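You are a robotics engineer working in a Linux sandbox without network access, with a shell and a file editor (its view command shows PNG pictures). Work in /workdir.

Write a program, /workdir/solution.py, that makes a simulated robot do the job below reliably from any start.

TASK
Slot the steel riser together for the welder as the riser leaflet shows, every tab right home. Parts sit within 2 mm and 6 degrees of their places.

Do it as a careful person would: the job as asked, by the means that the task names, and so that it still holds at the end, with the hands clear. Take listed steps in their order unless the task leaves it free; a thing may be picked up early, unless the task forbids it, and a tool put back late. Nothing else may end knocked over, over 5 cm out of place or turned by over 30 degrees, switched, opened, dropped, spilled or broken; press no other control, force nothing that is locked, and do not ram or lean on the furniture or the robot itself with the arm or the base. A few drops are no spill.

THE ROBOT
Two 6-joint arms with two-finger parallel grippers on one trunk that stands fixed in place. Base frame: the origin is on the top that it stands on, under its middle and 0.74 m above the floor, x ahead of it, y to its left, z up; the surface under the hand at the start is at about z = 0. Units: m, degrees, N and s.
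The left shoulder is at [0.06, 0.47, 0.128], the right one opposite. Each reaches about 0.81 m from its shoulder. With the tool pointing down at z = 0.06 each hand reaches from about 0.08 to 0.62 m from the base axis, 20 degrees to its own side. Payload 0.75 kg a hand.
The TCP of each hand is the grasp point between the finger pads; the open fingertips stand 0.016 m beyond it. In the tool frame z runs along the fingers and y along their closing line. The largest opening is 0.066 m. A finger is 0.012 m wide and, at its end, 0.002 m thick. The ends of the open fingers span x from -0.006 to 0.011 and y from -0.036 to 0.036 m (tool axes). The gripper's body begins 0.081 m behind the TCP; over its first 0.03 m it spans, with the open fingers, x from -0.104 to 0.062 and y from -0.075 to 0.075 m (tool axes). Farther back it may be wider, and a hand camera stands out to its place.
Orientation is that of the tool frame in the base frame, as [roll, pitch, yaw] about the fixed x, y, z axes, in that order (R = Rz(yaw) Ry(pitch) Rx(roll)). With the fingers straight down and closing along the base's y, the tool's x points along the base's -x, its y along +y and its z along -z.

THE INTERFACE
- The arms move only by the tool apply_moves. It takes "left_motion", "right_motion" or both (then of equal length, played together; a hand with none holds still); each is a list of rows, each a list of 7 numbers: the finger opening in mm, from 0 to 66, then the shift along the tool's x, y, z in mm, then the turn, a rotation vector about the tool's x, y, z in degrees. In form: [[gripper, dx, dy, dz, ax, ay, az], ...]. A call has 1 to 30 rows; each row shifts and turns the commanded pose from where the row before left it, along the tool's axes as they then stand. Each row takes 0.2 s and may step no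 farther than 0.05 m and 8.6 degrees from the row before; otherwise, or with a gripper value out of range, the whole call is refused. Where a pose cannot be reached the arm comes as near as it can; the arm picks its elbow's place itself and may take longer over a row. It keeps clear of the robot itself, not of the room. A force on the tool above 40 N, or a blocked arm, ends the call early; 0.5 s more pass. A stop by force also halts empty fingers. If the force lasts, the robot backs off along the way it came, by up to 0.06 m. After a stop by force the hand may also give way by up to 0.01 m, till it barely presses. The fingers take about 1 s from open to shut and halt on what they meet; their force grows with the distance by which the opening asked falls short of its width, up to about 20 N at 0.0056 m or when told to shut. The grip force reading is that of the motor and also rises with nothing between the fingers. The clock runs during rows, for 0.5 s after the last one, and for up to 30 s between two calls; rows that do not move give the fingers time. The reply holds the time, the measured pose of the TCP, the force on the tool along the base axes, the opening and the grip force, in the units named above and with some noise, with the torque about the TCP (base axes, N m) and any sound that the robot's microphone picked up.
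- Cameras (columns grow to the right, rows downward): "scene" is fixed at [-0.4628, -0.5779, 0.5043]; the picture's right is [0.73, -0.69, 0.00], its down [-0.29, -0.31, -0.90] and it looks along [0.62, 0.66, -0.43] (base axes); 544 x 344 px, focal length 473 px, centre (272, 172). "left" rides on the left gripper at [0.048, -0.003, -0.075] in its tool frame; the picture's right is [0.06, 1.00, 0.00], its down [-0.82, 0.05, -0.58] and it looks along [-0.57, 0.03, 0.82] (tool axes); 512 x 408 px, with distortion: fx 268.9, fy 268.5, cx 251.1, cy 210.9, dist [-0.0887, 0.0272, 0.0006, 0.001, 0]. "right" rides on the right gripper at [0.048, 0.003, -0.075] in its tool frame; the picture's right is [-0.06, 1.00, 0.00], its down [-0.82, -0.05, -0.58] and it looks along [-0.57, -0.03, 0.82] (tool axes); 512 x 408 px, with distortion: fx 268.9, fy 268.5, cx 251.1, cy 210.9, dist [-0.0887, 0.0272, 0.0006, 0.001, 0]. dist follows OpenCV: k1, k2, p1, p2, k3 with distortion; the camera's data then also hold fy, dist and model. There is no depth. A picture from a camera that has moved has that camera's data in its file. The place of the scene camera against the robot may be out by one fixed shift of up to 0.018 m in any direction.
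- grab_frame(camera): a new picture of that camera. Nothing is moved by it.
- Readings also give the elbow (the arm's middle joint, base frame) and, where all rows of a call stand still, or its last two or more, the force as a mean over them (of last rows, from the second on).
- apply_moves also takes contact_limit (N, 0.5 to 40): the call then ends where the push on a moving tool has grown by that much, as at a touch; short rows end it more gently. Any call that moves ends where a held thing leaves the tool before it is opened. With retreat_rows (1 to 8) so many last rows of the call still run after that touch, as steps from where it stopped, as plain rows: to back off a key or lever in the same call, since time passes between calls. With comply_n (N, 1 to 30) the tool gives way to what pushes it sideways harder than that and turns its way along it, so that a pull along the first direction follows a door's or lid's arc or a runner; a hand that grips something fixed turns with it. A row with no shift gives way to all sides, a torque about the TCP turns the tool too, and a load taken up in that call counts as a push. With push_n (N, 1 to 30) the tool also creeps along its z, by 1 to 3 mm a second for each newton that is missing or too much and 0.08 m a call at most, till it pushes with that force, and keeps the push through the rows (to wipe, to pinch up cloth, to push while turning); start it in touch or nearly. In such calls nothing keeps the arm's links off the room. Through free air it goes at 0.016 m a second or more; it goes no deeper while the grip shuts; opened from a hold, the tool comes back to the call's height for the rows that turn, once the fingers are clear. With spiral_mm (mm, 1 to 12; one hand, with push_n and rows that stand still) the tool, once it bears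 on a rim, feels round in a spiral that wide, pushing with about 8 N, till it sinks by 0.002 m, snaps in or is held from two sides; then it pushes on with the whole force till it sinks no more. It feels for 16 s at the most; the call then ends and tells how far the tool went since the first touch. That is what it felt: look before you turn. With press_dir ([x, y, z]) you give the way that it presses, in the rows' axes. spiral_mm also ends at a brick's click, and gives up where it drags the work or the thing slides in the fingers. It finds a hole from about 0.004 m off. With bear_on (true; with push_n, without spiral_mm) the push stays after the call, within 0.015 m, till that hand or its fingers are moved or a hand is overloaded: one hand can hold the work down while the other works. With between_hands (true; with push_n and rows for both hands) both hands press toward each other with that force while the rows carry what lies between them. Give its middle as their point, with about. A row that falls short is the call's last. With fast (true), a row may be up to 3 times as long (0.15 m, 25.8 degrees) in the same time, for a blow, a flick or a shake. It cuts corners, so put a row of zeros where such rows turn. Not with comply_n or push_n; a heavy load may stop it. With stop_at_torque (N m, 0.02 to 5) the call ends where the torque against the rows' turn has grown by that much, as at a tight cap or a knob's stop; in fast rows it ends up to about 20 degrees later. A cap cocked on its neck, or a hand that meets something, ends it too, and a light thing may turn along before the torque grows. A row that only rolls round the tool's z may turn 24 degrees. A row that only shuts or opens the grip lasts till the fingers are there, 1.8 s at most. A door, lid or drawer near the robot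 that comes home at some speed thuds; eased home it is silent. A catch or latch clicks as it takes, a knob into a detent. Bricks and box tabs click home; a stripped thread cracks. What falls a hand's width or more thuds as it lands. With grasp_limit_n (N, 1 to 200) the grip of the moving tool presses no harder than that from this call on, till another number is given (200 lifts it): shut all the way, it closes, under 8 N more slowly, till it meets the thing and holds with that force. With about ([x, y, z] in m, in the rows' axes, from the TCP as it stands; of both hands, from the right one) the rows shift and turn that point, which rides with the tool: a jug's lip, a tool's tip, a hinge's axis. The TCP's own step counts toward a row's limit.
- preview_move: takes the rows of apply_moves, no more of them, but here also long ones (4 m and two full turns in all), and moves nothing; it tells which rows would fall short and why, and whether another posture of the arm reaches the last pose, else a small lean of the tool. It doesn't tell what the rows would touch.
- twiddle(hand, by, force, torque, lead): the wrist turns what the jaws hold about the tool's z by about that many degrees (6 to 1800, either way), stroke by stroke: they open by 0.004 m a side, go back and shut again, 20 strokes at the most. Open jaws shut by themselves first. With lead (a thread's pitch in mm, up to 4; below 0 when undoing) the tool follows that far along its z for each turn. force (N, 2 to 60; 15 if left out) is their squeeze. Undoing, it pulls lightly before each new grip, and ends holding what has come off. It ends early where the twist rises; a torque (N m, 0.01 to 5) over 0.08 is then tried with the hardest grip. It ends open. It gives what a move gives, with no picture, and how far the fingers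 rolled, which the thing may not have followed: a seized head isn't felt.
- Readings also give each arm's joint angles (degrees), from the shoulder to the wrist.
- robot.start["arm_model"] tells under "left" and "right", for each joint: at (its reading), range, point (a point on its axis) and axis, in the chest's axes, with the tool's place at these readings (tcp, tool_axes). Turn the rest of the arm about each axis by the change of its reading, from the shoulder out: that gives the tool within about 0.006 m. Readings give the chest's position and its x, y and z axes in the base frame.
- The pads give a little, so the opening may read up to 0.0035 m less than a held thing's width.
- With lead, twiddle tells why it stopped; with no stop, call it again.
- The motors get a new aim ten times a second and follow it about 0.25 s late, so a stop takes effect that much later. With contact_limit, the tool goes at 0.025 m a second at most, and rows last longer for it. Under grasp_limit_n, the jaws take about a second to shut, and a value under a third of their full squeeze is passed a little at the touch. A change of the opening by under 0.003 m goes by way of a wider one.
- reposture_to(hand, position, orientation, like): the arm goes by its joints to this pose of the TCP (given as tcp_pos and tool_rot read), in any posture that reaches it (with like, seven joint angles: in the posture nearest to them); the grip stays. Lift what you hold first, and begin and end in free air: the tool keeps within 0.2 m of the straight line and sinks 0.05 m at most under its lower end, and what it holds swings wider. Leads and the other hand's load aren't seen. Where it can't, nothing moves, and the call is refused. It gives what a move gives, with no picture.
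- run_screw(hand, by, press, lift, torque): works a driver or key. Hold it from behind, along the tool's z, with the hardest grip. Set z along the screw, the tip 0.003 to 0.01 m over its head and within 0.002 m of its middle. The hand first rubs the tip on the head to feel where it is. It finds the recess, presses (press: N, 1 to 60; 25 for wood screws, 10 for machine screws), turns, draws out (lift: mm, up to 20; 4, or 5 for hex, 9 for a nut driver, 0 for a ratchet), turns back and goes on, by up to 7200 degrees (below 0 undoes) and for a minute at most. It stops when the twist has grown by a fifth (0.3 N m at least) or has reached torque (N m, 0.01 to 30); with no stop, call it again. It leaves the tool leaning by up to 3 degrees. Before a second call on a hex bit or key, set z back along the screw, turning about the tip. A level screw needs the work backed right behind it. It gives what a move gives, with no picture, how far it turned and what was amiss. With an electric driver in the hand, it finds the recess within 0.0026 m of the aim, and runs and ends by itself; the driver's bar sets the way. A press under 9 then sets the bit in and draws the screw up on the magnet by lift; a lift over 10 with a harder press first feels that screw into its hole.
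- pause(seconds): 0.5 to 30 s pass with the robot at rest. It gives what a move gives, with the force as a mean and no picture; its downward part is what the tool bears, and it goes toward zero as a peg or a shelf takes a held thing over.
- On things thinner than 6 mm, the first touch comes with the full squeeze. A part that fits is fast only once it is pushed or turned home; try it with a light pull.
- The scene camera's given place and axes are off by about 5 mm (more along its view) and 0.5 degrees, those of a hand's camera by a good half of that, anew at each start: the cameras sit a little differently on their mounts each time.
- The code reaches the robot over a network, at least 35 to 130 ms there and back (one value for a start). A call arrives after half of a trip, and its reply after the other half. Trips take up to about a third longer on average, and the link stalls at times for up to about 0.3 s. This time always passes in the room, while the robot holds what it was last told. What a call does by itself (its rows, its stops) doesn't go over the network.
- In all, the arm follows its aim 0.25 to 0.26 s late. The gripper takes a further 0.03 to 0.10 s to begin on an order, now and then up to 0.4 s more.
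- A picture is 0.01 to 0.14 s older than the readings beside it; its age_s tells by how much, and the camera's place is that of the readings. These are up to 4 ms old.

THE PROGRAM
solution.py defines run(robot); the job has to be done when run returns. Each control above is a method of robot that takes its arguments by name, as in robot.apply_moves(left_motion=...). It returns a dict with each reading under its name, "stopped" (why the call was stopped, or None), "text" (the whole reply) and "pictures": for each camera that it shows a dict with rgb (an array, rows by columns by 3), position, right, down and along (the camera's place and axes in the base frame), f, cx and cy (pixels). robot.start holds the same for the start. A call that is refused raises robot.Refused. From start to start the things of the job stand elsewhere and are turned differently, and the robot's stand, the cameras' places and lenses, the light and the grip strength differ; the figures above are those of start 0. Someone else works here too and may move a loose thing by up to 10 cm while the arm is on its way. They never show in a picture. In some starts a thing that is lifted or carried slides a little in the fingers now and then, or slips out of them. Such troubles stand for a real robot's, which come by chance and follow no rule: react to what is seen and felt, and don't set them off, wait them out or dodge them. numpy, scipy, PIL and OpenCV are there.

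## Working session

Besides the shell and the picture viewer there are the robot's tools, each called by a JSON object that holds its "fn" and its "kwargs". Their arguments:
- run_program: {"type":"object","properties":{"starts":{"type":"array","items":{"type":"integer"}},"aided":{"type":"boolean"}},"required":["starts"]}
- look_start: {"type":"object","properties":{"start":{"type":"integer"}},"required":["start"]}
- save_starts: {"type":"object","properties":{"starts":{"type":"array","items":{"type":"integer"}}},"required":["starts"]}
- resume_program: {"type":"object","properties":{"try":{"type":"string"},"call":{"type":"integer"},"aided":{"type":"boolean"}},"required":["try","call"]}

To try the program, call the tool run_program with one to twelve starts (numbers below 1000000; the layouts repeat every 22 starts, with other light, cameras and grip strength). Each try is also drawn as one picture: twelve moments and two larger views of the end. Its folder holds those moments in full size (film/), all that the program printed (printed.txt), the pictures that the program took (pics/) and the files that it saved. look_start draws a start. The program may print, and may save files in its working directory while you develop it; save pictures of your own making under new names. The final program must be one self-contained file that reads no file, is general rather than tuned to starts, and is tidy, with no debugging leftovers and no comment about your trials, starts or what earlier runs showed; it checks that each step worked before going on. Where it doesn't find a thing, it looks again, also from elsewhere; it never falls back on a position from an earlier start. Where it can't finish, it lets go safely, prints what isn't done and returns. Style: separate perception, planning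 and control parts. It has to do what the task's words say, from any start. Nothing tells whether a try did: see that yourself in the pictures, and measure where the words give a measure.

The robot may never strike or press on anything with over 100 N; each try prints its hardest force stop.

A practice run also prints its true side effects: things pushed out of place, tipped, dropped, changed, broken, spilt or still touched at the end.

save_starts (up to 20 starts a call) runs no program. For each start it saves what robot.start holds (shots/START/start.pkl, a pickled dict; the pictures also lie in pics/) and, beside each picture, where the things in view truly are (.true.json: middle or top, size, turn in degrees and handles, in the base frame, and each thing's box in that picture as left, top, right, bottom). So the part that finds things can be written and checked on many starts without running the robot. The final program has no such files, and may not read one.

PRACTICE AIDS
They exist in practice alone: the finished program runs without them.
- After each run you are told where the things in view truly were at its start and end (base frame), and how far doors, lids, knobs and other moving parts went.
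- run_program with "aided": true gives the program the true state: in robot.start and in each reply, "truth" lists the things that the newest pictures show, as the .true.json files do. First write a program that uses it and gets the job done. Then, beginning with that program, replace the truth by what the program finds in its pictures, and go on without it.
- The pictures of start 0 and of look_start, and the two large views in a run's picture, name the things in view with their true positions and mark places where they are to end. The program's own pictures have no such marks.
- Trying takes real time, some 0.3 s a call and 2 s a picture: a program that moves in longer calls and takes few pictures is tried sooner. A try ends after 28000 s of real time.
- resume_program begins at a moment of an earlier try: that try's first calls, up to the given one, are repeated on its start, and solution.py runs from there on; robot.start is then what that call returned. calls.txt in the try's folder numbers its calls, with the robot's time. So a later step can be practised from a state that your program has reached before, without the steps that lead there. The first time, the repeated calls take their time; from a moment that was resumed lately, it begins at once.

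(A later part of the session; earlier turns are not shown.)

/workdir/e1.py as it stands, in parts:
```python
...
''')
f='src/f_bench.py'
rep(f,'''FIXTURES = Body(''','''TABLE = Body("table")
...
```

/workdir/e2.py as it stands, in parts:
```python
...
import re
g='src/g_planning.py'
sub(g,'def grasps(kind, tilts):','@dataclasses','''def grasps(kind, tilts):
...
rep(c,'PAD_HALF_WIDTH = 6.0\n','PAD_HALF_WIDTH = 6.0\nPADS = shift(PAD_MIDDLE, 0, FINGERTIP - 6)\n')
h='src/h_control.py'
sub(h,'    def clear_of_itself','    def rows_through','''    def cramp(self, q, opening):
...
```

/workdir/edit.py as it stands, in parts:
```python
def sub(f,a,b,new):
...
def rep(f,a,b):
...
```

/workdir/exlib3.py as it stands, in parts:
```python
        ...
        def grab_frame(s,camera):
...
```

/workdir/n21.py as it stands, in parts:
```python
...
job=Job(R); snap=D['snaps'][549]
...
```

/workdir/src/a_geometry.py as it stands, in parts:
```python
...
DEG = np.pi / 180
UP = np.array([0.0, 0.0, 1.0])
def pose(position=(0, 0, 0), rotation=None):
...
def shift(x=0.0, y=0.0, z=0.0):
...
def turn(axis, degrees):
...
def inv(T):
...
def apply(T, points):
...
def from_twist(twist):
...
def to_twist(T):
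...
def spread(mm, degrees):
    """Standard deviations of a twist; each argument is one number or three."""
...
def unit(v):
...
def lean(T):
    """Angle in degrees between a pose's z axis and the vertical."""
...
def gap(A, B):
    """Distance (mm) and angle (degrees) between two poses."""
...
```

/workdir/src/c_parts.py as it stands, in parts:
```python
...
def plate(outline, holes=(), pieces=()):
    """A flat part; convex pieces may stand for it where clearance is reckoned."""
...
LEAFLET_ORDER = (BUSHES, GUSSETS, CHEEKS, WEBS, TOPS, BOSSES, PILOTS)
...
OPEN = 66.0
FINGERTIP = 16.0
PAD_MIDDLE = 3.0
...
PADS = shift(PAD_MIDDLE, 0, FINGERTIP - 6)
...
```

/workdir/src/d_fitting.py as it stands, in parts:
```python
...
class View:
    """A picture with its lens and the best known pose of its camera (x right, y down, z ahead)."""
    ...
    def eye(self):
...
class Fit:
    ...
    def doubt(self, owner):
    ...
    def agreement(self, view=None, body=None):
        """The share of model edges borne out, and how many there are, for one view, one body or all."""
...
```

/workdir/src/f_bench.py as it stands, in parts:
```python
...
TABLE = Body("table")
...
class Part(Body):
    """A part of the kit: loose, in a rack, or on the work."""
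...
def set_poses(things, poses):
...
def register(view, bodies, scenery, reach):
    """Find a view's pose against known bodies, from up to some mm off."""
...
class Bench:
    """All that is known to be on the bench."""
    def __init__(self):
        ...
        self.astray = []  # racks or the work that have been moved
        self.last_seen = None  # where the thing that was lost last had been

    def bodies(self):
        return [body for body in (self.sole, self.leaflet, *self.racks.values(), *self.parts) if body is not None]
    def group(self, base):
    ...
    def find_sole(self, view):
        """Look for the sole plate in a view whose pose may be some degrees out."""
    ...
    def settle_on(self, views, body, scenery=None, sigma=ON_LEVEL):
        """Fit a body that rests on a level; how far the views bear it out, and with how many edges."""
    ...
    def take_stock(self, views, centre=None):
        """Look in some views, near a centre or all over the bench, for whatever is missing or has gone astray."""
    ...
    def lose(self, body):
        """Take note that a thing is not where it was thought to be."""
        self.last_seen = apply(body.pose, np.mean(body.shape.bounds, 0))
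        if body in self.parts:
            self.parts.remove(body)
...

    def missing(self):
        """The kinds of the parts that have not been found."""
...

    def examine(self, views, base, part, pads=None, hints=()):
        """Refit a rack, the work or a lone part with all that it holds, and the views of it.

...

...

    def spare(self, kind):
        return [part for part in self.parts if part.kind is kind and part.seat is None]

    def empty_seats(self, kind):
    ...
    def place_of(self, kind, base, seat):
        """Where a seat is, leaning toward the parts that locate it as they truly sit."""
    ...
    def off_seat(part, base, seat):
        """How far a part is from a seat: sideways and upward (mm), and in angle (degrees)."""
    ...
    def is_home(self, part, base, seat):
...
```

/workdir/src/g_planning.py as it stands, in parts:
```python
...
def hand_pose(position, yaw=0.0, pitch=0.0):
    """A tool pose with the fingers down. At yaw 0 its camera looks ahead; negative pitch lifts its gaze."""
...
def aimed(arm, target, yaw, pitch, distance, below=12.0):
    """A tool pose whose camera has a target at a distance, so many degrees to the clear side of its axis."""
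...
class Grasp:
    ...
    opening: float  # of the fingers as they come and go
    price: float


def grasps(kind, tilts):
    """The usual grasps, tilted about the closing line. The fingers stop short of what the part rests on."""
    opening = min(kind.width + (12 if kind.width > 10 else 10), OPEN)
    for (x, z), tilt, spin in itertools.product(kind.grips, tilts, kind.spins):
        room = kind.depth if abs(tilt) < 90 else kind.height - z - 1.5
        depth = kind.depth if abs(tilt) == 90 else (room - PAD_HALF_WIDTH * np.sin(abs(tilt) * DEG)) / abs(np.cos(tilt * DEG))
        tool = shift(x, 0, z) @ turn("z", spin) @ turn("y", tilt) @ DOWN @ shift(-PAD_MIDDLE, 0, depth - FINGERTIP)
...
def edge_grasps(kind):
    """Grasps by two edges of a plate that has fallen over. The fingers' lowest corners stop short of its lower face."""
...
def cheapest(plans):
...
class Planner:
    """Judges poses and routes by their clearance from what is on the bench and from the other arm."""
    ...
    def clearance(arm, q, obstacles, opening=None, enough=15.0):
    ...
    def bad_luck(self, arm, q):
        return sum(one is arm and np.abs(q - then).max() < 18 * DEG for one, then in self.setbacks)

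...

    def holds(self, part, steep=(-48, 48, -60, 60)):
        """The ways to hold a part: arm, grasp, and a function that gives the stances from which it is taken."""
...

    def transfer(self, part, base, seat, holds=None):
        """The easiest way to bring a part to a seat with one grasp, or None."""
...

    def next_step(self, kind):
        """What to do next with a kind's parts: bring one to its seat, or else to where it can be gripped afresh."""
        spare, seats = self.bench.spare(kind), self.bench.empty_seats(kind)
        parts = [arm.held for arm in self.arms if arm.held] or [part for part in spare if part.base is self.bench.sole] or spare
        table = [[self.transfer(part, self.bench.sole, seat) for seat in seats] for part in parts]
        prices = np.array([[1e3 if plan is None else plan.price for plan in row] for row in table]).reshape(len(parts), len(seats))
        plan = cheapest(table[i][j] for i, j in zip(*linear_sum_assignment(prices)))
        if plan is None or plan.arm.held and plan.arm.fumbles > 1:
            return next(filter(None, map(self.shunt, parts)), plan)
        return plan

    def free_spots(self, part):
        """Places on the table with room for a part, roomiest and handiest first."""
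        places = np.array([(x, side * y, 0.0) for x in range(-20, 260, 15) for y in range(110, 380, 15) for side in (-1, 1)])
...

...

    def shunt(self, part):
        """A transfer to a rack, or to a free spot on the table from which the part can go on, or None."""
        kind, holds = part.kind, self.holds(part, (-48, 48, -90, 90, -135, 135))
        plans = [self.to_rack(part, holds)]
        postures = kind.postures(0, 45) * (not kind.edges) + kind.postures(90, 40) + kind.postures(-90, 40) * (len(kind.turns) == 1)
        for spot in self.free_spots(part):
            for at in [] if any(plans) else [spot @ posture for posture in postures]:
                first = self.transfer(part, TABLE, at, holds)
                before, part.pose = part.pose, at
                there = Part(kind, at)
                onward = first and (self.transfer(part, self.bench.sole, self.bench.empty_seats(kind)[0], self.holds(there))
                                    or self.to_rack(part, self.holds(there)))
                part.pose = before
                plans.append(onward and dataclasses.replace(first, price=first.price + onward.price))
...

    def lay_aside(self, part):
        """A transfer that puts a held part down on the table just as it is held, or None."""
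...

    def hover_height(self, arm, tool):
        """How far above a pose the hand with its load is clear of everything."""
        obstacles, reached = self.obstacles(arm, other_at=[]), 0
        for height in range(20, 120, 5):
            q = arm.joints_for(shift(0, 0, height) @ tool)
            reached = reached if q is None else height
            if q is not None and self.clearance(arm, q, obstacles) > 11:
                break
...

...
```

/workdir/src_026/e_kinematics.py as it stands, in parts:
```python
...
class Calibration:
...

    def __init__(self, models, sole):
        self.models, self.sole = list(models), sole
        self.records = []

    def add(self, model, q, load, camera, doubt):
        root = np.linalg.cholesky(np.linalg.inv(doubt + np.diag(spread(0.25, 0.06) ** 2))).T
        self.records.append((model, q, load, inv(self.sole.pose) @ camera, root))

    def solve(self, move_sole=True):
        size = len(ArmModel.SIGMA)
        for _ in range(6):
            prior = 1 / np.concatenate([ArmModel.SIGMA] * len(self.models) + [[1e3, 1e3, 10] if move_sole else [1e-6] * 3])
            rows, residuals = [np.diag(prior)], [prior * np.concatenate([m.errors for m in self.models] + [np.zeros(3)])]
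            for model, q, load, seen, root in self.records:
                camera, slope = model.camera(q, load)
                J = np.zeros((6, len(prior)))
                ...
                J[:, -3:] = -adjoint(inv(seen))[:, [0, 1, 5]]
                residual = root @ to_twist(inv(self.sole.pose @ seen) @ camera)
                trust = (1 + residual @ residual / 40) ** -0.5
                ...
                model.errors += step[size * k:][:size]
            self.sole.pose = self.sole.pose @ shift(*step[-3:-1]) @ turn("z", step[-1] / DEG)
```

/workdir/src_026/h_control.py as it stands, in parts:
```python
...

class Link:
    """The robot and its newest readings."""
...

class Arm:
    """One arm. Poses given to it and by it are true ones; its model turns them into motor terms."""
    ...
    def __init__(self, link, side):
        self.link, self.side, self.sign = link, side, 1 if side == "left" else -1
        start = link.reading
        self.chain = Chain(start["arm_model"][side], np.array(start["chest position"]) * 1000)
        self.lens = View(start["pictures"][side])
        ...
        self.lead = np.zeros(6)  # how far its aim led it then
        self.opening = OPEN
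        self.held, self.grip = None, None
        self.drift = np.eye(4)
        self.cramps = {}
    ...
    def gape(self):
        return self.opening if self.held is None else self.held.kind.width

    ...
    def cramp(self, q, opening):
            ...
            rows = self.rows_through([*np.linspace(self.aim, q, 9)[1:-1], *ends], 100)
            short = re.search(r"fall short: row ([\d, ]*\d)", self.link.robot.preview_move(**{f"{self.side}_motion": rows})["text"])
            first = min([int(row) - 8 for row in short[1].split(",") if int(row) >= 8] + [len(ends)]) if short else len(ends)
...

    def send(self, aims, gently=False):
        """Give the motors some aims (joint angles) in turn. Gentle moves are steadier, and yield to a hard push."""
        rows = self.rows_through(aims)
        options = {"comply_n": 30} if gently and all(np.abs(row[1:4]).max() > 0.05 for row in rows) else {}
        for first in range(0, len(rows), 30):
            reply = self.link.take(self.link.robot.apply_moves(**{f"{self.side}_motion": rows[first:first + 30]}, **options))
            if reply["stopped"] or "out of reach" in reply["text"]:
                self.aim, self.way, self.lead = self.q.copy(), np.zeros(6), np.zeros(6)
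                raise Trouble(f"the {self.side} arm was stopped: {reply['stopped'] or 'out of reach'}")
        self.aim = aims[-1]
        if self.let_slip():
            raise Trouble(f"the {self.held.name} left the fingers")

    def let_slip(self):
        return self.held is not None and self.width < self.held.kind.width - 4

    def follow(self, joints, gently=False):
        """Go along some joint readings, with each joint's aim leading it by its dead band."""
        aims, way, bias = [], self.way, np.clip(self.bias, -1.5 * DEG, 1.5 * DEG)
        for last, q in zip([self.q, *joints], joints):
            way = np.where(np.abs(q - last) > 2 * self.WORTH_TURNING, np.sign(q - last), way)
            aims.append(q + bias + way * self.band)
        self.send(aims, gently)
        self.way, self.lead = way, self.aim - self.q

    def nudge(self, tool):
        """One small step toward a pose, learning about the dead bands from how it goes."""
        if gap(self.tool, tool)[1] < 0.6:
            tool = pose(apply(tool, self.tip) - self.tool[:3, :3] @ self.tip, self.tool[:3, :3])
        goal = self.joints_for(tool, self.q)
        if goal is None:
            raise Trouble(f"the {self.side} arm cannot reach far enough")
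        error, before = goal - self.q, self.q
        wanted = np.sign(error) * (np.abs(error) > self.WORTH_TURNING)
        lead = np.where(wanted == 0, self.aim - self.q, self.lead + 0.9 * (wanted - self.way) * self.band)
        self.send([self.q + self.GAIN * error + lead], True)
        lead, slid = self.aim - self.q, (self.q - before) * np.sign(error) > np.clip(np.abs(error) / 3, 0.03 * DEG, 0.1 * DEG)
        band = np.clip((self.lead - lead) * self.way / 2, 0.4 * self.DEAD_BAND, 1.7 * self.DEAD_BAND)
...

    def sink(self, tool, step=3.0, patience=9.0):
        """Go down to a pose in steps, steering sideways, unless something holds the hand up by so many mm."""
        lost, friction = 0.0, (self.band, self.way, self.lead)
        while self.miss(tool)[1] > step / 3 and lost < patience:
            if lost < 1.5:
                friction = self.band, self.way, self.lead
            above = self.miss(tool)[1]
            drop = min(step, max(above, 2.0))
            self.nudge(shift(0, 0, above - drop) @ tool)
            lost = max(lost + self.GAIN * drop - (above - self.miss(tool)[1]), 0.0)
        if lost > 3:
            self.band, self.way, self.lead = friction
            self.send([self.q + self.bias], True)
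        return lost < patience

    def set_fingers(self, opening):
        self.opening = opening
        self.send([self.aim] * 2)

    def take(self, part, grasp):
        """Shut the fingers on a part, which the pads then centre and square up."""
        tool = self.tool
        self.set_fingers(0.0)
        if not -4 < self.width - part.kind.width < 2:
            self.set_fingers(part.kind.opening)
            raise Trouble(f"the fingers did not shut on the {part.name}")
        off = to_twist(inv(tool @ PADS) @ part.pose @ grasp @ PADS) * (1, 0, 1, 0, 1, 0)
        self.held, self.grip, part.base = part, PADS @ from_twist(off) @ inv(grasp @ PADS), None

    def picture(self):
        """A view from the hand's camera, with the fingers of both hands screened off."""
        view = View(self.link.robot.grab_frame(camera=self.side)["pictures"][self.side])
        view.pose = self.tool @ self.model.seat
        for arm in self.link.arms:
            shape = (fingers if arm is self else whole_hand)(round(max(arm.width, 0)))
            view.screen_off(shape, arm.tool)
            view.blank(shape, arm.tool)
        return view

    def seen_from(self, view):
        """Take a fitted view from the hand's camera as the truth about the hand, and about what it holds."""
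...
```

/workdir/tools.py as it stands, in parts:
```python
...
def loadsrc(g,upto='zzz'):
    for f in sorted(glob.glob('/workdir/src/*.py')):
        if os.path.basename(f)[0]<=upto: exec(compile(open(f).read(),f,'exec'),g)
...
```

```bash
cd /workdir && cat > /tmp/p.py <<'EOF'
import sys; sys.path.insert(0,'/workdir')
from edit import *
f='src/h_control.py'
sub(f,'class Link:','class Arm:','''class Impasse(Exception):
    """The job cannot go on."""


class Link:
    """The robot and its newest readings."""

    def __init__(self, robot):
        self.robot, self.reading = robot, robot.start
        self.arms = [Arm(self, side) for side in ("left", "right")]

    def ask(self, control, **arguments):
        try:
            return getattr(self.robot, control)(**arguments)
        except self.robot.Refused as refusal:
            raise Trouble(f"the robot refused a call: {refusal}") from refusal

    def act(self, control, **arguments):
        self.reading = self.ask(control, **arguments)
        for arm in self.arms:
            arm.read()
        return self.reading


''')
rep(f,'''        self.opening = OPEN
        self.held, self.grip = None, None
''','''        self.unstrained = None  # band, way and lead from before the hand began to press on something
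        self.opening = OPEN
        self.held, self.grasp, self.grip = None, None, None  # a part, how it was taken, and its pose in the tool frame
        self.fumbles = 0  # steps that have failed with this part in the fingers
''')
rep(f,'return self.opening if self.held is None else self.held.kind.width','return self.opening if self.held is None else self.grasp.width')
rep(f,'''self.link.robot.preview_move(**{f"{self.side}_motion": rows})["text"])''','''self.link.ask("preview_move", **{self.motion: rows})["text"])''')
rep(f,'''        self.link, self.side, self.sign = link, side, 1 if side == "left" else -1
''','''        self.link, self.side, self.sign = link, side, 1 if side == "left" else -1
        self.motion = f"{side}_motion"
''')
sub(f,'    def send(self','    def nudge(self','''    def send(self, aims, gently=False):
        """Give the motors some aims (joint angles) in turn; whether the robot took all of them as they were.

        Gentle moves are steadier, and yield to a hard push.
        """
        rows = self.rows_through(aims)
        options = {"comply_n": 30} if gently and all(np.abs(row[1:4]).max() > 0.05 for row in rows) else {}
        for first in range(0, len(rows), 30):
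            reply = self.link.act("apply_moves", **{self.motion: rows[first:first + 30]}, **options)
            if reply["stopped"] or "out of reach" in reply["text"]:
                self.start_afresh()
                if reply["stopped"] or gap(*map(self.chain.forward, (self.q + self.bias, aims[-1])))[0] > 15:
                    raise Trouble(f"the {self.side} arm was stopped: {reply['stopped'] or 'out of reach'}")
                return False
        self.aim = aims[-1]
        if any(arm.let_slip() for arm in self.link.arms):
            raise Trouble("a part has left the fingers")
        return True

    def start_afresh(self):
        """After a call that ended early, the robot counts rows from where the arm has got to."""
        self.aim, self.way, self.lead = self.q.copy(), np.zeros(6), self.bias

    def let_slip(self):
        return self.held is not None and self.width < 2.5

    def follow(self, joints, gently=False):
        """Go along some joint readings, with each joint's aim leading it by its dead band."""
        aims, way, bias = [], self.way, np.clip(self.bias, -1.5 * DEG, 1.5 * DEG)
        for last, q in zip([self.q, *joints], joints):
            way = np.where(np.abs(q - last) > 2 * self.WORTH_TURNING, np.sign(q - last), way)
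            aims.append(q + bias + way * self.band)
        if self.send(aims, gently):
            self.way, self.lead = way, self.aim - self.q

''')
rep(f,'''        lead = np.where(wanted == 0, self.aim - self.q, self.lead + 0.9 * (wanted - self.way) * self.band)
        self.send([self.q + self.GAIN * error + lead], True)
''','''        lead = np.where((wanted == 0) & (self.way != 0), self.aim - self.q, self.lead + 0.9 * (wanted - self.way) * self.band)
        if not self.send([self.q + self.GAIN * error + lead], True):
            return
''')
sub(f,'    def sink(self','    def picture(self','''    def sink(self, tool, step=3.0, patience=9.0):
        """Go down to a pose in steps, steering sideways, unless something holds the hand up by so many mm."""
        lost = 0.0
        while self.miss(tool)[1] > step / 3 and lost < patience:
            if lost < 1.5:
                self.unstrained = self.band, self.way, self.lead
            above = self.miss(tool)[1]
            drop = min(step, max(above, 2.0))
            self.nudge(shift(0, 0, above - drop) @ tool)
            lost = max(lost + self.GAIN * drop - (above - self.miss(tool)[1]), 0.0)
        if lost < 3:
            self.unstrained = None

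    def ease(self):
        """Stop pressing on what has held the hand up."""
        if self.unstrained is not None:
            (self.band, self.way, self.lead), self.unstrained = self.unstrained, None
            self.send([self.q + self.bias], True)

    def feel(self):
        """Press the held part down lightly, and feel round for the hole that it has missed."""
        down = (-UP @ self.tool[:3, :3]).tolist()
        self.link.act("apply_moves", **{self.motion: [[0.0] * 7] * 3}, push_n=6, spiral_mm=4, press_dir=down)
        self.start_afresh()

    def set_fingers(self, opening):
        self.opening = opening
        self.send([self.aim] * 2)

    def take(self, part, grasp):
        """Shut the fingers on a part, which the pads then centre and square up."""
        tool = self.tool
        self.set_fingers(0.0)
        if not -4 < self.width - grasp.width < 2:
            self.set_fingers(grasp.opening)
            raise Astray(part)
        off = to_twist(inv(tool @ PADS) @ part.pose @ grasp.tool @ PADS) * (1, 0, 1, 0, 1, 0)
        self.held, self.grasp, self.grip = part, grasp, PADS @ from_twist(off) @ inv(grasp.tool @ PADS)
        self.fumbles, part.base = 0, None

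    def release(self):
        self.held = None
        self.set_fingers(self.grasp.opening)

''')
rep(f,'''View(self.link.robot.grab_frame(camera=self.side)["pictures"][self.side])''','''View(self.link.ask("grab_frame", camera=self.side)["pictures"][self.side])''')

f='src/g_planning.py'
sub(f,'    def holds(self','    def transfer(self','''    def holds(self, part, at=None, steep=(-48, 48, -60, 60)):
        """The ways to hold a part as it is, or once it has been put down in some pose.

        Each is an arm, a grasp, and a function that gives the stances from which the part is taken.
        """
        for arm in self.arms:
            if arm.held is part and at is None:
                return [(arm, dataclasses.replace(arm.grasp, tool=inv(arm.grip), price=0.0), lambda: [(0.0, 0, None)])]
        kind, at = part.kind, part.pose if at is None else at
        choice = [*grasps(kind, (0, -20, 20) + steep * kind.round), *(edge_grasps(kind) if kind.edges and lean(at) > 20 else ())]
        return [(arm, grasp, functools.cache(functools.partial(self.stances, arm, kind, at, grasp, self.obstacles(arm, [part], []))))
                for grasp, arm in itertools.product(choice, self.arms)]

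''')
sub(f,'    def next_step(self','    def free_spots(self','''    def next_step(self, kind):
        """What to do next with a kind's parts: bring one to its seat, or else to where it can be gripped afresh."""
        spare, seats = self.bench.spare(kind), self.bench.empty_seats(kind)
        for arm in self.arms:
            if arm.held is not None:
                onward = [self.transfer(arm.held, self.bench.sole, seat) for seat in seats if arm.held in spare and arm.fumbles < 2]
                return cheapest(onward) or (self.shunt(arm.held) if arm.fumbles < 4 else None) or self.lay_aside(arm.held)
        parts = [part for part in spare if part.base is self.bench.sole] or spare
        table = [[self.transfer(part, self.bench.sole, seat) for seat in seats] for part in parts]
        prices = np.array([[1e3 if plan is None else plan.price for plan in row] for row in table]).reshape(len(parts), len(seats))
        return cheapest(table[i][j] for i, j in zip(*linear_sum_assignment(prices))) or next(filter(None, map(self.shunt, parts)), None)

''')
sub(f,'    def shunt(self','    def lay_aside(self','''    def shunt(self, part):
        """A transfer to a rack, or to a free spot on the table from which the part can go on, or None."""
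        kind, holds = part.kind, self.holds(part, steep=(-48, 48, -90, 90, -135, 135))
        plans = [self.to_rack(part, holds)]
        postures = kind.postures(0, 45) * (not kind.edges) + kind.postures(90, 40) + kind.postures(-90, 40) * (len(kind.turns) == 1)
        for spot in self.free_spots(part):
            for at in [] if any(plans) else [spot @ posture for posture in postures]:
                first, then = self.transfer(part, TABLE, at, holds), self.holds(part, at)
                second = first and (self.transfer(part, self.bench.sole, self.bench.empty_seats(kind)[0], then) or self.to_rack(part, then))
                plans.append(second and dataclasses.replace(first, price=first.price + second.price))
        return cheapest(plans)

''')
rep(f,'''    def hover_height(self, arm, tool):
        """How far above a pose the hand with its load is clear of everything."""
        obstacles, reached = self.obstacles(arm, other_at=[]), 0
        for height in range(20, 120, 5):
''','''    def hover_height(self, arm, tool, least=20):
        """How far above a pose the hand with its load is clear of everything."""
        obstacles, reached = self.obstacles(arm, other_at=[]), 0
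        for height in range(20, 120, 5):
''')
rep(f,'if q is not None and self.clearance(arm, q, obstacles) > 11:','if q is not None and height >= least and self.clearance(arm, q, obstacles) > 11:')
rep(f,'''    price: float


def grasps''','''    price: float

    def stand_off(self, kind):
        """How far back the hand has to be for its fingertips to be short of the part."""
        x, _, z = apply(inv(self.tool), kind.skin).T
        return FINGERTIP - z[np.abs(x - PAD_MIDDLE) < 20].min()


def grasps''')

f='src/f_bench.py'
rep(f,'''    def examine(self, views, base, part''','''    def complete(self):
        return self.leaflet is not None and not self.astray and not self.missing()

    def examine(self, views, base, part''')
rep(f,'''    def spare(self, kind):''','''    def amiss(self, views):
        """The parts of the work that some views plainly show to be gone or not home."""
        self.examine(views, self.sole, self.sole)
        found = []
        for part in self.group(self.sole)[1:]:
            trial = Part(part.kind, part.pose)
            share, count = self.settle_on(views, trial, [body for body in self.bodies() if body is not part], spread((0.5, 0.5, 2), 1))
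            if count > 60 and (share < 0.35 or self.off_seat(trial, self.sole, part.seat)[1] > 2):
                found.append(part)
        return found

    def spare(self, kind):''')
EOF
python /tmp/p.py && cat > src/i_job.py <<'EOF'
# ======================================================================================
# Control: the job.
# ======================================================================================

# Looks are given as x, distance from the middle, yaw toward the middle and pitch, for either arm.
FIRST_LOOKS = ((140, 40, 90, 10), (140, 80, 50, 0), (100, 0, 110, -10), (200, 120, 70, 10))
SURVEY_LOOKS = ((150, 250, 90, 5), (230, 160, 20, 0), (230, 310, 20, 0), (60, 290, 90, 5), (40, 160, 110, 0))
SECOND_LOOKS = ((130, 60, 60, -5), (130, 230, 20, -10), (270, 220, 70, 0), (170, 330, -20, 0), (20, 210, 150, -10))
# Looks at the sole plate (yaw toward the middle, pitch, distance, degrees off the axis) that calibrate an arm.
CALIBRATION_LOOKS = ((90, 5, 200, 5), (90, -25, 220, 10), (30, 0, 210, 15), (150, 0, 210, 15))
# Two rounds of looks (yaw toward the middle, pitch) at the place where something was last seen.
NEAR_LOOKS = (((90, 0), (20, -5), (150, -5), (-30, 10)), ((55, -20), (120, -20), (0, 15), (90, 20)))
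# Where a hand waits (x, distance from the middle, height, yaw toward the middle).
RESTS = ((170, 260, 230, 90), (230, 360, 250, 30), (110, 300, 300, 160), (250, 420, 330, 0))
# How many steps in a row may pass without another part going home.
PATIENCE = 14


class Job:
    def __init__(self, robot):
        self.link = Link(robot)
        self.arms = self.link.arms
        self.bench = Bench()
        self.planner = Planner(self.bench, self.arms)
        self.calibration = Calibration([arm.model for arm in self.arms])
        self.surveyed = self.inspected = False

    # Getting about

    def reach(self, arm, goal):
        """Go to a pose if there is a way."""
        arm.drift = np.eye(4)
        route = self.planner.route(arm, goal)
        if route is not None:
            arm.follow(route)
        return route is not None

    def rests(self, arm):
        poses = [hand_pose((x, y * arm.sign, z), -yaw * arm.sign) for x, y, z, yaw in RESTS]
        return [(at, q) for at, q in zip(poses, map(arm.joints_for, poses)) if q is not None]

    def park(self, *arms):
        for arm in arms:
            any(self.reach(arm, at) for at, _ in self.rests(arm))

    def go(self, arm, goal, then=()):
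        """Go to a pose, with the other arm making way for it and for the poses that are to follow."""
        other, room = self.planner.other(arm), self.planner.hands(arm, [goal, *then], OPEN)
        if self.planner.keeps_off(other, other.q, room, 15) and self.reach(arm, goal):
            return
        for at, q in self.rests(other):
            if self.planner.keeps_off(other, q, room, 25) and self.planner.route(arm, goal, [q]) and self.reach(other, at) and self.reach(arm, goal):
                return
        self.planner.setbacks.append((arm, arm.joints_for(goal)))
        raise Trouble(f"the {arm.side} hand has no way to its goal")

    def slide(self, arm, goal):
        """Go straight to a pose nearby."""
        joints = self.planner.line(arm, arm.q, goal)
        if joints is None:
            raise Trouble(f"the {arm.side} arm cannot reach far enough")
        arm.follow(joints, True)

    def withdraw(self, arm):
        """Lift the held part clear, or draw the empty fingers back."""
        if arm.held is None:
            arm.creep(arm.tool @ shift(0, 0, -18), 6)
            self.slide(arm, arm.tool @ shift(0, 0, -30))
        else:
            arm.creep(shift(0, 0, 15) @ arm.tool, 5)
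            self.slide(arm, shift(0, 0, self.planner.hover_height(arm, arm.tool)) @ arm.tool)

    # Finding things

    def turn_to(self, arm, x, y, yaw, pitch, distance=290, below=12):
        """Aim a hand's camera at a place on its own side of the bench, if it can get there."""
        return self.reach(arm, aimed(arm, np.array([x, y * arm.sign, 0]), -yaw * arm.sign, pitch, distance, below))

    def calibrate(self, arm, view):
        """Improve the arms' models by a view of the sole plate; whether the view shows that plate."""
        if self.bench.sole is None and not self.bench.find_sole(view):
            return False
        earlier = sum(record[0] is arm.model for record in self.calibration.records)
        fit = register(view, [self.bench.sole], [], (75, 24, 15, 9)[min(earlier, 3)])
        share, count = fit.agreement()
        if share < 0.45 or count < 100:
            return False
        self.calibration.add(arm.model, arm.q, inv(self.bench.sole.pose) @ view.pose, fit.doubt(view))
        self.calibration.solve(self.bench.sole)
        return True

    def survey(self):
        """Calibrate both arms on the sole plate, and find everything on the bench."""
        for arm in self.arms:
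            self.slide(arm, shift(-60, 0, 20) @ arm.tool)
            self.park(arm)
        shots = []
        for arm in self.arms:
            for view in (arm.picture() for look in FIRST_LOOKS if self.turn_to(arm, *look, 330, 5)):
                if self.calibrate(arm, view):
                    shots.append((arm, arm.q, view))
                    break
            else:
                raise Impasse(f"the {arm.side} hand's camera does not find the sole plate")
            for yaw, pitch, distance, below in CALIBRATION_LOOKS:
                if self.reach(arm, aimed(arm, self.bench.sole.pose[:3, 3], -yaw * arm.sign, pitch, distance, below)):
                    self.calibrate(arm, arm.picture())
            for view in (arm.picture() for look in SURVEY_LOOKS if self.turn_to(arm, *look)):
                self.calibrate(arm, view)
                shots.append((arm, arm.q, view))
            self.park(arm)
        for arm, q, view in shots:
            view.pose = arm.model.camera(q)[0]
        self.bench.take_stock([view for _, _, view in shots])
        self.surveyed = True

    def tour(self, looks):
        """Views from some looks, each given with its arm, as far as the free hands can get there."""
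        views = []
        for arm in self.arms:
            own = [look for one, look in looks if one is arm and arm.held is None]
            self.park(*[self.planner.other(arm)] * bool(own))
            views += [arm.picture() for look in own if self.turn_to(arm, *look)]
        return views

    def search(self):
        """Look for all that is missing: round where it was last seen, then all over the bench."""
        centre, rounds = self.bench.last_seen, []
        if centre is not None:
            arms = [arm for arm in self.arms if arm.sign * centre[1] > -100]
            rounds += [(centre, [(arm, (centre[0], arm.sign * centre[1], *side)) for arm in arms for side in sides]) for sides in NEAR_LOOKS]
        rounds += [(None, list(itertools.product(self.arms, looks))) for looks in (SECOND_LOOKS, SURVEY_LOOKS)]
        for centre, looks in rounds:
            views = [] if self.bench.complete() else self.tour(looks)
            if views:
                self.bench.take_stock(views, centre)
        self.bench.last_seen, self.bench.searched = None, True

    def look(self, arms, base, part, hints=()):
        """Measure a part and what holds it, and the hands against them."""
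        views, bodies = [arm.picture() for arm in arms], self.bench.bodies()
        pads = None if arms[0].held is None else inv(arms[0].grip) @ PADS
        before = [body.pose for body in bodies]
        for body, share in zip((base, part), self.bench.examine(views, base, part, pads, hints)):
            if share < 0.45:
                set_poses(bodies, before)
                raise Astray(body)
        for arm, view in zip(arms, views):
            arm.seen_from(view)

    def inspect(self):
        """Look the work over from two sides, and give up any part that both looks find amiss."""
        doubtful, (x, y, _) = self.bench.group(self.bench.sole), self.bench.sole.pose[:3, 3]
        for yaw in (65, 115):
            arms = [arm for arm in self.arms if self.turn_to(arm, x, arm.sign * y, yaw, -25, 270, 14)]
            if arms:
                amiss = self.bench.amiss([arm.picture() for arm in arms])
                doubtful = [part for part in doubtful if part in amiss]
        for part in doubtful if self.bench.sole not in doubtful else ():
            self.bench.lose(part)
        self.inspected = self.bench.next_kind() is None

    # Moving parts

    def pick(self, plan):
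        arm, part, grasp = plan.arm, plan.part, plan.grasp
        part.pose = part.pose @ turn("z", plan.spin)
        tool = part.pose @ grasp.tool
        arm.opening = grasp.opening
        self.go(arm, tool @ shift(0, 0, -Planner.LOOK_BACK), [tool, shift(0, 0, 50) @ tool])
        for back, step, tolerance in ((grasp.stand_off(part.kind) + 10, 12, 1.5), (0, 5, 0.8)):
            self.look([arm], part.base or part, part, [part.pose] * (part.base is self.bench.sole))
            arm.creep(part.pose @ grasp.tool @ shift(0, 0, -back), step, tolerance)
        if np.hypot(*arm.miss(part.pose @ grasp.tool)[:2]) > 3.5:
            raise Trouble(f"the {arm.side} hand does not get to the {part.name}")
        arm.take(part, grasp)
        self.withdraw(arm)

    def seated(self, plan):
        return self.bench.place_of(plan.part.kind, plan.base, plan.seat) @ turn("z", plan.turn)

    def over_seat(self, plan, height, inward=0.0):
        """The tool pose that holds the part at some height over its seat."""
        at = self.seated(plan)
        aside = inward * unit(plan.base.pose[:3, 3] - at[:3, 3]) if plan.base is self.bench.sole else 0
        return pose(height * UP + aside) @ at @ inv(plan.arm.grip)

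    def bring_over(self, plan):
        plan.arm.drift, kind = np.eye(4), plan.part.kind
        low = self.over_seat(plan, 0, kind.inward)
        self.go(plan.arm, shift(0, 0, self.planner.hover_height(plan.arm, low, kind.gates[0] + 22)) @ low, [low])

    def watch(self, plan, hints=()):
        """Measure the part against the work from both hands; how high it is over its seat."""
        self.look([plan.arm, self.planner.other(plan.arm)], plan.base, plan.part, hints)
        return self.bench.off_seat(plan.part, plan.base, plan.seat)[1]

    def lower(self, plan, height, feeling):
        """Lower the part to a height over its seat, if need be feeling for the way in; whether it got there."""
        arm, hints = plan.arm, [self.seated(plan)] * (height < 0)
        for _ in range(3):
            arm.sink(self.over_seat(plan, height), 2.6 if height < 0 else 3.0)
            above = self.watch(plan, hints)
            arm.ease()
            if above < max(height + 4, 2.5):
                return True
            if min(abs(above - gate) for gate in plan.part.kind.gates) < 3:
                if not feeling:
                    break
                feeling = False
                arm.feel()
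                self.watch(plan, hints)
        return False

    def insert(self, plan, feeling):
        """Bring the held part down into its seat, lining it up over each gate; whether it got home."""
        arm, kind = plan.arm, plan.part.kind
        arm.creep(self.over_seat(plan, kind.gates[0] + 14, kind.inward), 7, 2.5)
        self.watch(plan)
        for gate in kind.gates:
            if not self.lower(plan, gate + 3.5, feeling):
                return False
            for _ in range(2):
                aside, _, angle = arm.miss(self.over_seat(plan, 0))
                if aside > 1.3 or angle > 1.5:
                    arm.creep(self.over_seat(plan, gate + 3), 3, 0.7)
                    self.watch(plan)
        return self.lower(plan, -1.5, feeling)

    def let_go(self, plan):
        plan.part.base = None if plan.base is TABLE else plan.base
        plan.arm.release()
        self.withdraw(plan.arm)

    def set_down(self, plan):
        """Lower the held part till the table bears it."""
        self.bring_over(plan)
        plan.arm.creep(self.over_seat(plan, 8), 7, 2.5)
        plan.arm.sink(self.over_seat(plan, -8), 2.0, 7.0)
        plan.arm.ease()
        self.let_go(plan)
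        plan.part.pose = self.seated(plan)

    def place(self, plan):
        """Put the held part into its seat under the other hand's eye, and check that it stays home."""
        part, watcher = plan.part, self.planner.other(plan.arm)
        watcher.opening = OPEN
        self.bring_over(plan)
        if not any(self.reach(watcher, post) for margin in (20, 10) for post in self.planner.posts(plan, margin)[:12]):
            raise Trouble("the other hand finds no place to watch from")
        self.watch(plan)
        if not any(self.insert(plan, feeling) for feeling in (False, True)):
            raise Trouble(f"the {part.name} does not go home")
        self.let_go(plan)
        self.watch(plan, [self.seated(plan)])
        if not self.bench.is_home(part, plan.base, plan.seat):
            raise Trouble(f"the {part.name} is not home")
        part.seat = plan.seat if plan.base is self.bench.sole else None

    def carry_out(self, plan):
        if plan.arm.held is None:
            self.pick(plan)
        (self.set_down if plan.base is TABLE else self.place)(plan)

    # The course of the job

    def advance(self):
        """Take the next step that the job needs."""
        bench, kind = self.bench, self.bench.next_kind()
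        if not self.surveyed:
            self.survey()
        elif not (bench.complete() or bench.searched):
            self.search()
        elif bench.astray:
            raise Impasse(f"the {bench.astray[0].name} is not to be found")
        elif kind is None:
            self.inspect()
        elif not bench.spare(kind):
            raise Impasse(f"no {kind.name} is to be found")
        else:
            plan = self.planner.next_step(kind)
            if plan is None:
                raise Impasse(f"no {kind.name} can be brought to its seat")
            self.carry_out(plan)

    def regroup(self, trouble):
        """After a step that failed: see what the hands still hold, learn from it, and take them clear."""
        self.link.act("pause", seconds=1.0)
        slipped = [arm for arm in self.arms if arm.let_slip()]
        if not slipped:
            self.planner.setbacks += [(arm, arm.q) for arm in self.arms]
            if isinstance(trouble, Astray) and all(arm.held is not trouble.body for arm in self.arms):
                self.bench.lose(trouble.body)
        for arm in slipped:
            self.bench.lose(arm.held)
            arm.held = None
        for arm in self.arms:
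            arm.fumbles += 1
            with contextlib.suppress(Trouble):
                arm.ease()
                if arm.tool[2, 3] < Planner.CRUISE:
                    self.withdraw(arm)

    def attempt(self, step, *arguments):
        try:
            step(*arguments)
        except Trouble as trouble:
            self.regroup(trouble)

    def wind_up(self):
        """Put down whatever is still held, take the hands clear, and tell what is not done."""
        for arm, planning in itertools.product(self.arms, (self.planner.to_rack, self.planner.lay_aside, self.planner.lay_aside)):
            plan = arm.held and planning(arm.held)
            if plan:
                self.attempt(self.carry_out, plan)
        for arm in self.arms:
            self.attempt(self.park, arm)
        undone = [kind.name for kind in LEAFLET_ORDER for _ in self.bench.empty_seats(kind)]
        print(f"Not fitted: {', '.join(undone)}." if undone else "All parts of the riser are home.")

    def run(self):
        most, idle = 0, 0
        try:
            while not self.inspected:
                self.attempt(self.advance)
                home = sum(part.seat is not None for part in self.bench.parts)
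                most, idle = max(most, home), 0 if home > most else idle + 1
                if idle > PATIENCE:
                    raise Impasse("too many steps in a row have failed")
        except Impasse as impasse:
            print(f"Giving up: {impasse}.")
        finally:
            self.wind_up()


def run(robot):
    Job(robot).run()
EOF
cat > /tmp/p.py <<'EOF'
import sys; sys.path.insert(0,'/workdir')
from edit import *
f='src/e_kinematics.py'
rep(f,'''    def __init__(self, models, sole):
        self.models, self.sole = list(models), sole
        self.records = []

    def add(self, model, q, load, camera, doubt):
        root = np.linalg.cholesky(np.linalg.inv(doubt + np.diag(spread(0.25, 0.06) ** 2))).T
        self.records.append((model, q, load, inv(self.sole.pose) @ camera, root))

    def solve(self, move_sole=True):''','''    def __init__(self, models):
        self.models, self.records = models, []

    def add(self, model, q, seen, doubt):
        root = np.linalg.cholesky(np.linalg.inv(doubt + np.diag(spread(0.25, 0.06) ** 2))).T
        self.records.append((model, q, seen, root))

    def solve(self, sole):''')
rep(f,"[[1e3, 1e3, 10] if move_sole else [1e-6] * 3]","[[1e3, 1e3, 10]]")
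rep(f,'''            for model, q, load, seen, root in self.records:
                camera, slope = model.camera(q, load)''','''            for model, q, seen, root in self.records:
                camera, slope = model.camera(q)''')
rep(f,"inv(self.sole.pose @ seen)","inv(sole.pose @ seen)")
rep(f,"self.sole.pose = self.sole.pose @ shift","sole.pose = sole.pose @ shift")
f='src/f_bench.py'
rep(f,'''        self.last_seen = None  # where the thing that was lost last had been
''','''        self.last_seen = None  # where the thing that was lost last had been
        self.searched = False  # whether it has been looked for since
''')
rep(f,'''        self.last_seen = apply(body.pose, np.mean(body.shape.bounds, 0))
''','''        self.last_seen, self.searched = apply(body.pose, np.mean(body.shape.bounds, 0)), False
''')
rep(f,'''    def spare(self, kind):''','''    def next_kind(self):
        return next((kind for kind in LEAFLET_ORDER if self.empty_seats(kind)), None)

    def spare(self, kind):''')
f='src/g_planning.py'
rep(f,"return sum(one is arm and np.abs(q - then).max() < 18 * DEG for one, then in self.setbacks)","return sum(one is arm and then is not None and np.abs(q - then).max() < 18 * DEG for one, then in self.setbacks)")
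EOF
python /tmp/p.py; cat tools.py mem.py; cat src/*.py > /tmp/s.py; python -m pyflakes /tmp/s.py 2>&1 | head
```

```text
import os
import pickle,sys,glob,os
import numpy as np, cv2
from mont import mont
np.set_printoptions(precision=2,suppress=True,linewidth=170)
def loadsrc(g,upto='zzz'):
    for f in sorted(glob.glob('/workdir/src/*.py')):
        if os.path.basename(f)[0]<=upto: exec(compile(open(f).read(),f,'exec'),g)
def overlay(view,sights,scale=3,crop=None,gain=1.4,rot=False):
    im=cv2.resize(np.clip(view.rgb[...,::-1]*gain,0,255).astype(np.uint8),None,fx=scale,fy=scale,interpolation=cv2.INTER_CUBIC)
    allp=[]
    for s in sights:
        if s.view is not view or not len(s): continue
        if not hasattr(s,'found'): s.measure(2)
        e,sup,local=s.residuals(0.9)
        px=(view.pixels(local)+0.5)*scale-0.5; allp.append(px)
        for p,u in zip(px,sup):
            cv2.circle(im,(int(round(p[0]*4)),int(round(p[1]*4))),4 if scale>=2 else 2,(0,255,0) if u>0.4 else (0,0,255),-1,shift=2)
    if crop=='auto' and allp:
        a=np.concatenate(allp); lo=np.maximum(a.min(0)-30,0).astype(int); hi=(a.max(0)+30).astype(int)
        im=im[lo[1]:hi[1],lo[0]:hi[0]]
    elif crop is not None and crop!='auto': im=im[crop[1]*scale:crop[3]*scale,crop[0]*scale:crop[2]*scale]
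    return cv2.rotate(im,cv2.ROTATE_180) if rot else im
def rectify(view,T,xr,yr,res=0.1):
    xs=np.arange(xr[0],xr[1],res); ys=np.arange(yr[1],yr[0],-res)
    X,Y=np.meshgrid(xs,ys); P=np.stack([X,Y,0*X],-1).reshape(-1,3)
    px=view.project(P@T[:3,:3].T+T[:3,3]).reshape(*X.shape,2).astype(np.float32)
    return cv2.remap(view.rgb,px,None,cv2.INTER_CUBIC)
def gridimg(im,xr,yr,res,gain=1.4,every=10):
    im=np.clip(im[...,::-1]*gain,0,255).astype(np.uint8).copy()
    for x in range(int(np.ceil(xr[0]/every))*every,int(xr[1])+1,every):
        u=int(round((x-xr[0])/res)); cv2.putText(im,str(x),(u-8,12),0,0.4,(255,255,0))
        for y in range(int(np.ceil(yr[0]/every))*every,int(yr[1])+1,every):
            v=int(round((yr[1]-y)/res)); cv2.drawMarker(im,(u,v),(255,255,0),0,7)
    for y in range(int(np.ceil(yr[0]/every))*every,int(yr[1])+1,every):
        cv2.putText(im,str(y),(2,int(round((yr[1]-y)/res))+4),0,0.4,(255,255,0))
    return im
def darkmask(view):
    g=cv2.GaussianBlur(view.rgb.max(2),(0,0),1)
    m=np.zeros(g.shape,np.uint8)
    for poly in ([(0,185),(170,143),(175,175),(90,408),(0,408)],[(512,185),(322,143),(318,175),(400,408),(512,408)]): cv2.fillPoly(m,[np.array(poly)],1)
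    view.clear=m==0
"""Replay the survey's search from a log; time and peak memory."""
from tools2 import *
import resource,time
def rss(): return resource.getrusage(resource.RUSAGE_SELF).ru_maxrss/1024
def survey_views(R):
    idx=[i for i,l in enumerate(R.pics) if l['tag']=='survey']
    for a,e in zip(R.link.arms,R.D['errors']): a.model.errors=e.copy()
    out=[]
    for side in ('left','right'):
        ii=[i for i in idx if R.pics[i]['side']==side]
        for i in ii[:1]+ii[5:]:
            l=R.pics[i]; v=R.view(i)
            for s,a in R.arms.items(): v.blank((fingers if s==side else whole_hand)(round(l['widths'][s])),a.tool)
            out.append(v)
    return out
if __name__=='__main__':
  for run in sys.argv[1:]:
    R=Replay(run); views=survey_views(R); st=R.D['looks'][0]['state']; R.pics=R.D=None
    print('loaded',rss(),len(views)); t=time.time()
    b=Bench(); b.sole=bench_of(st).sole
    b.find_rack("plate rack", views[1:] + views[:1]); print(rss(),time.time()-t)
    b.find_rack("bush rack", views[::-1]); print(rss(),time.time()-t)
    b.find_leaflet(views); print(rss(),time.time()-t)
    b.find_round_parts(views,b.missing(),spots(3)); print(rss(),time.time()-t)
    print([(x.name[-6:],x.pose[:3,3].round().tolist()) for x in b.bodies()])
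python3.13: No module named pyflakes
```

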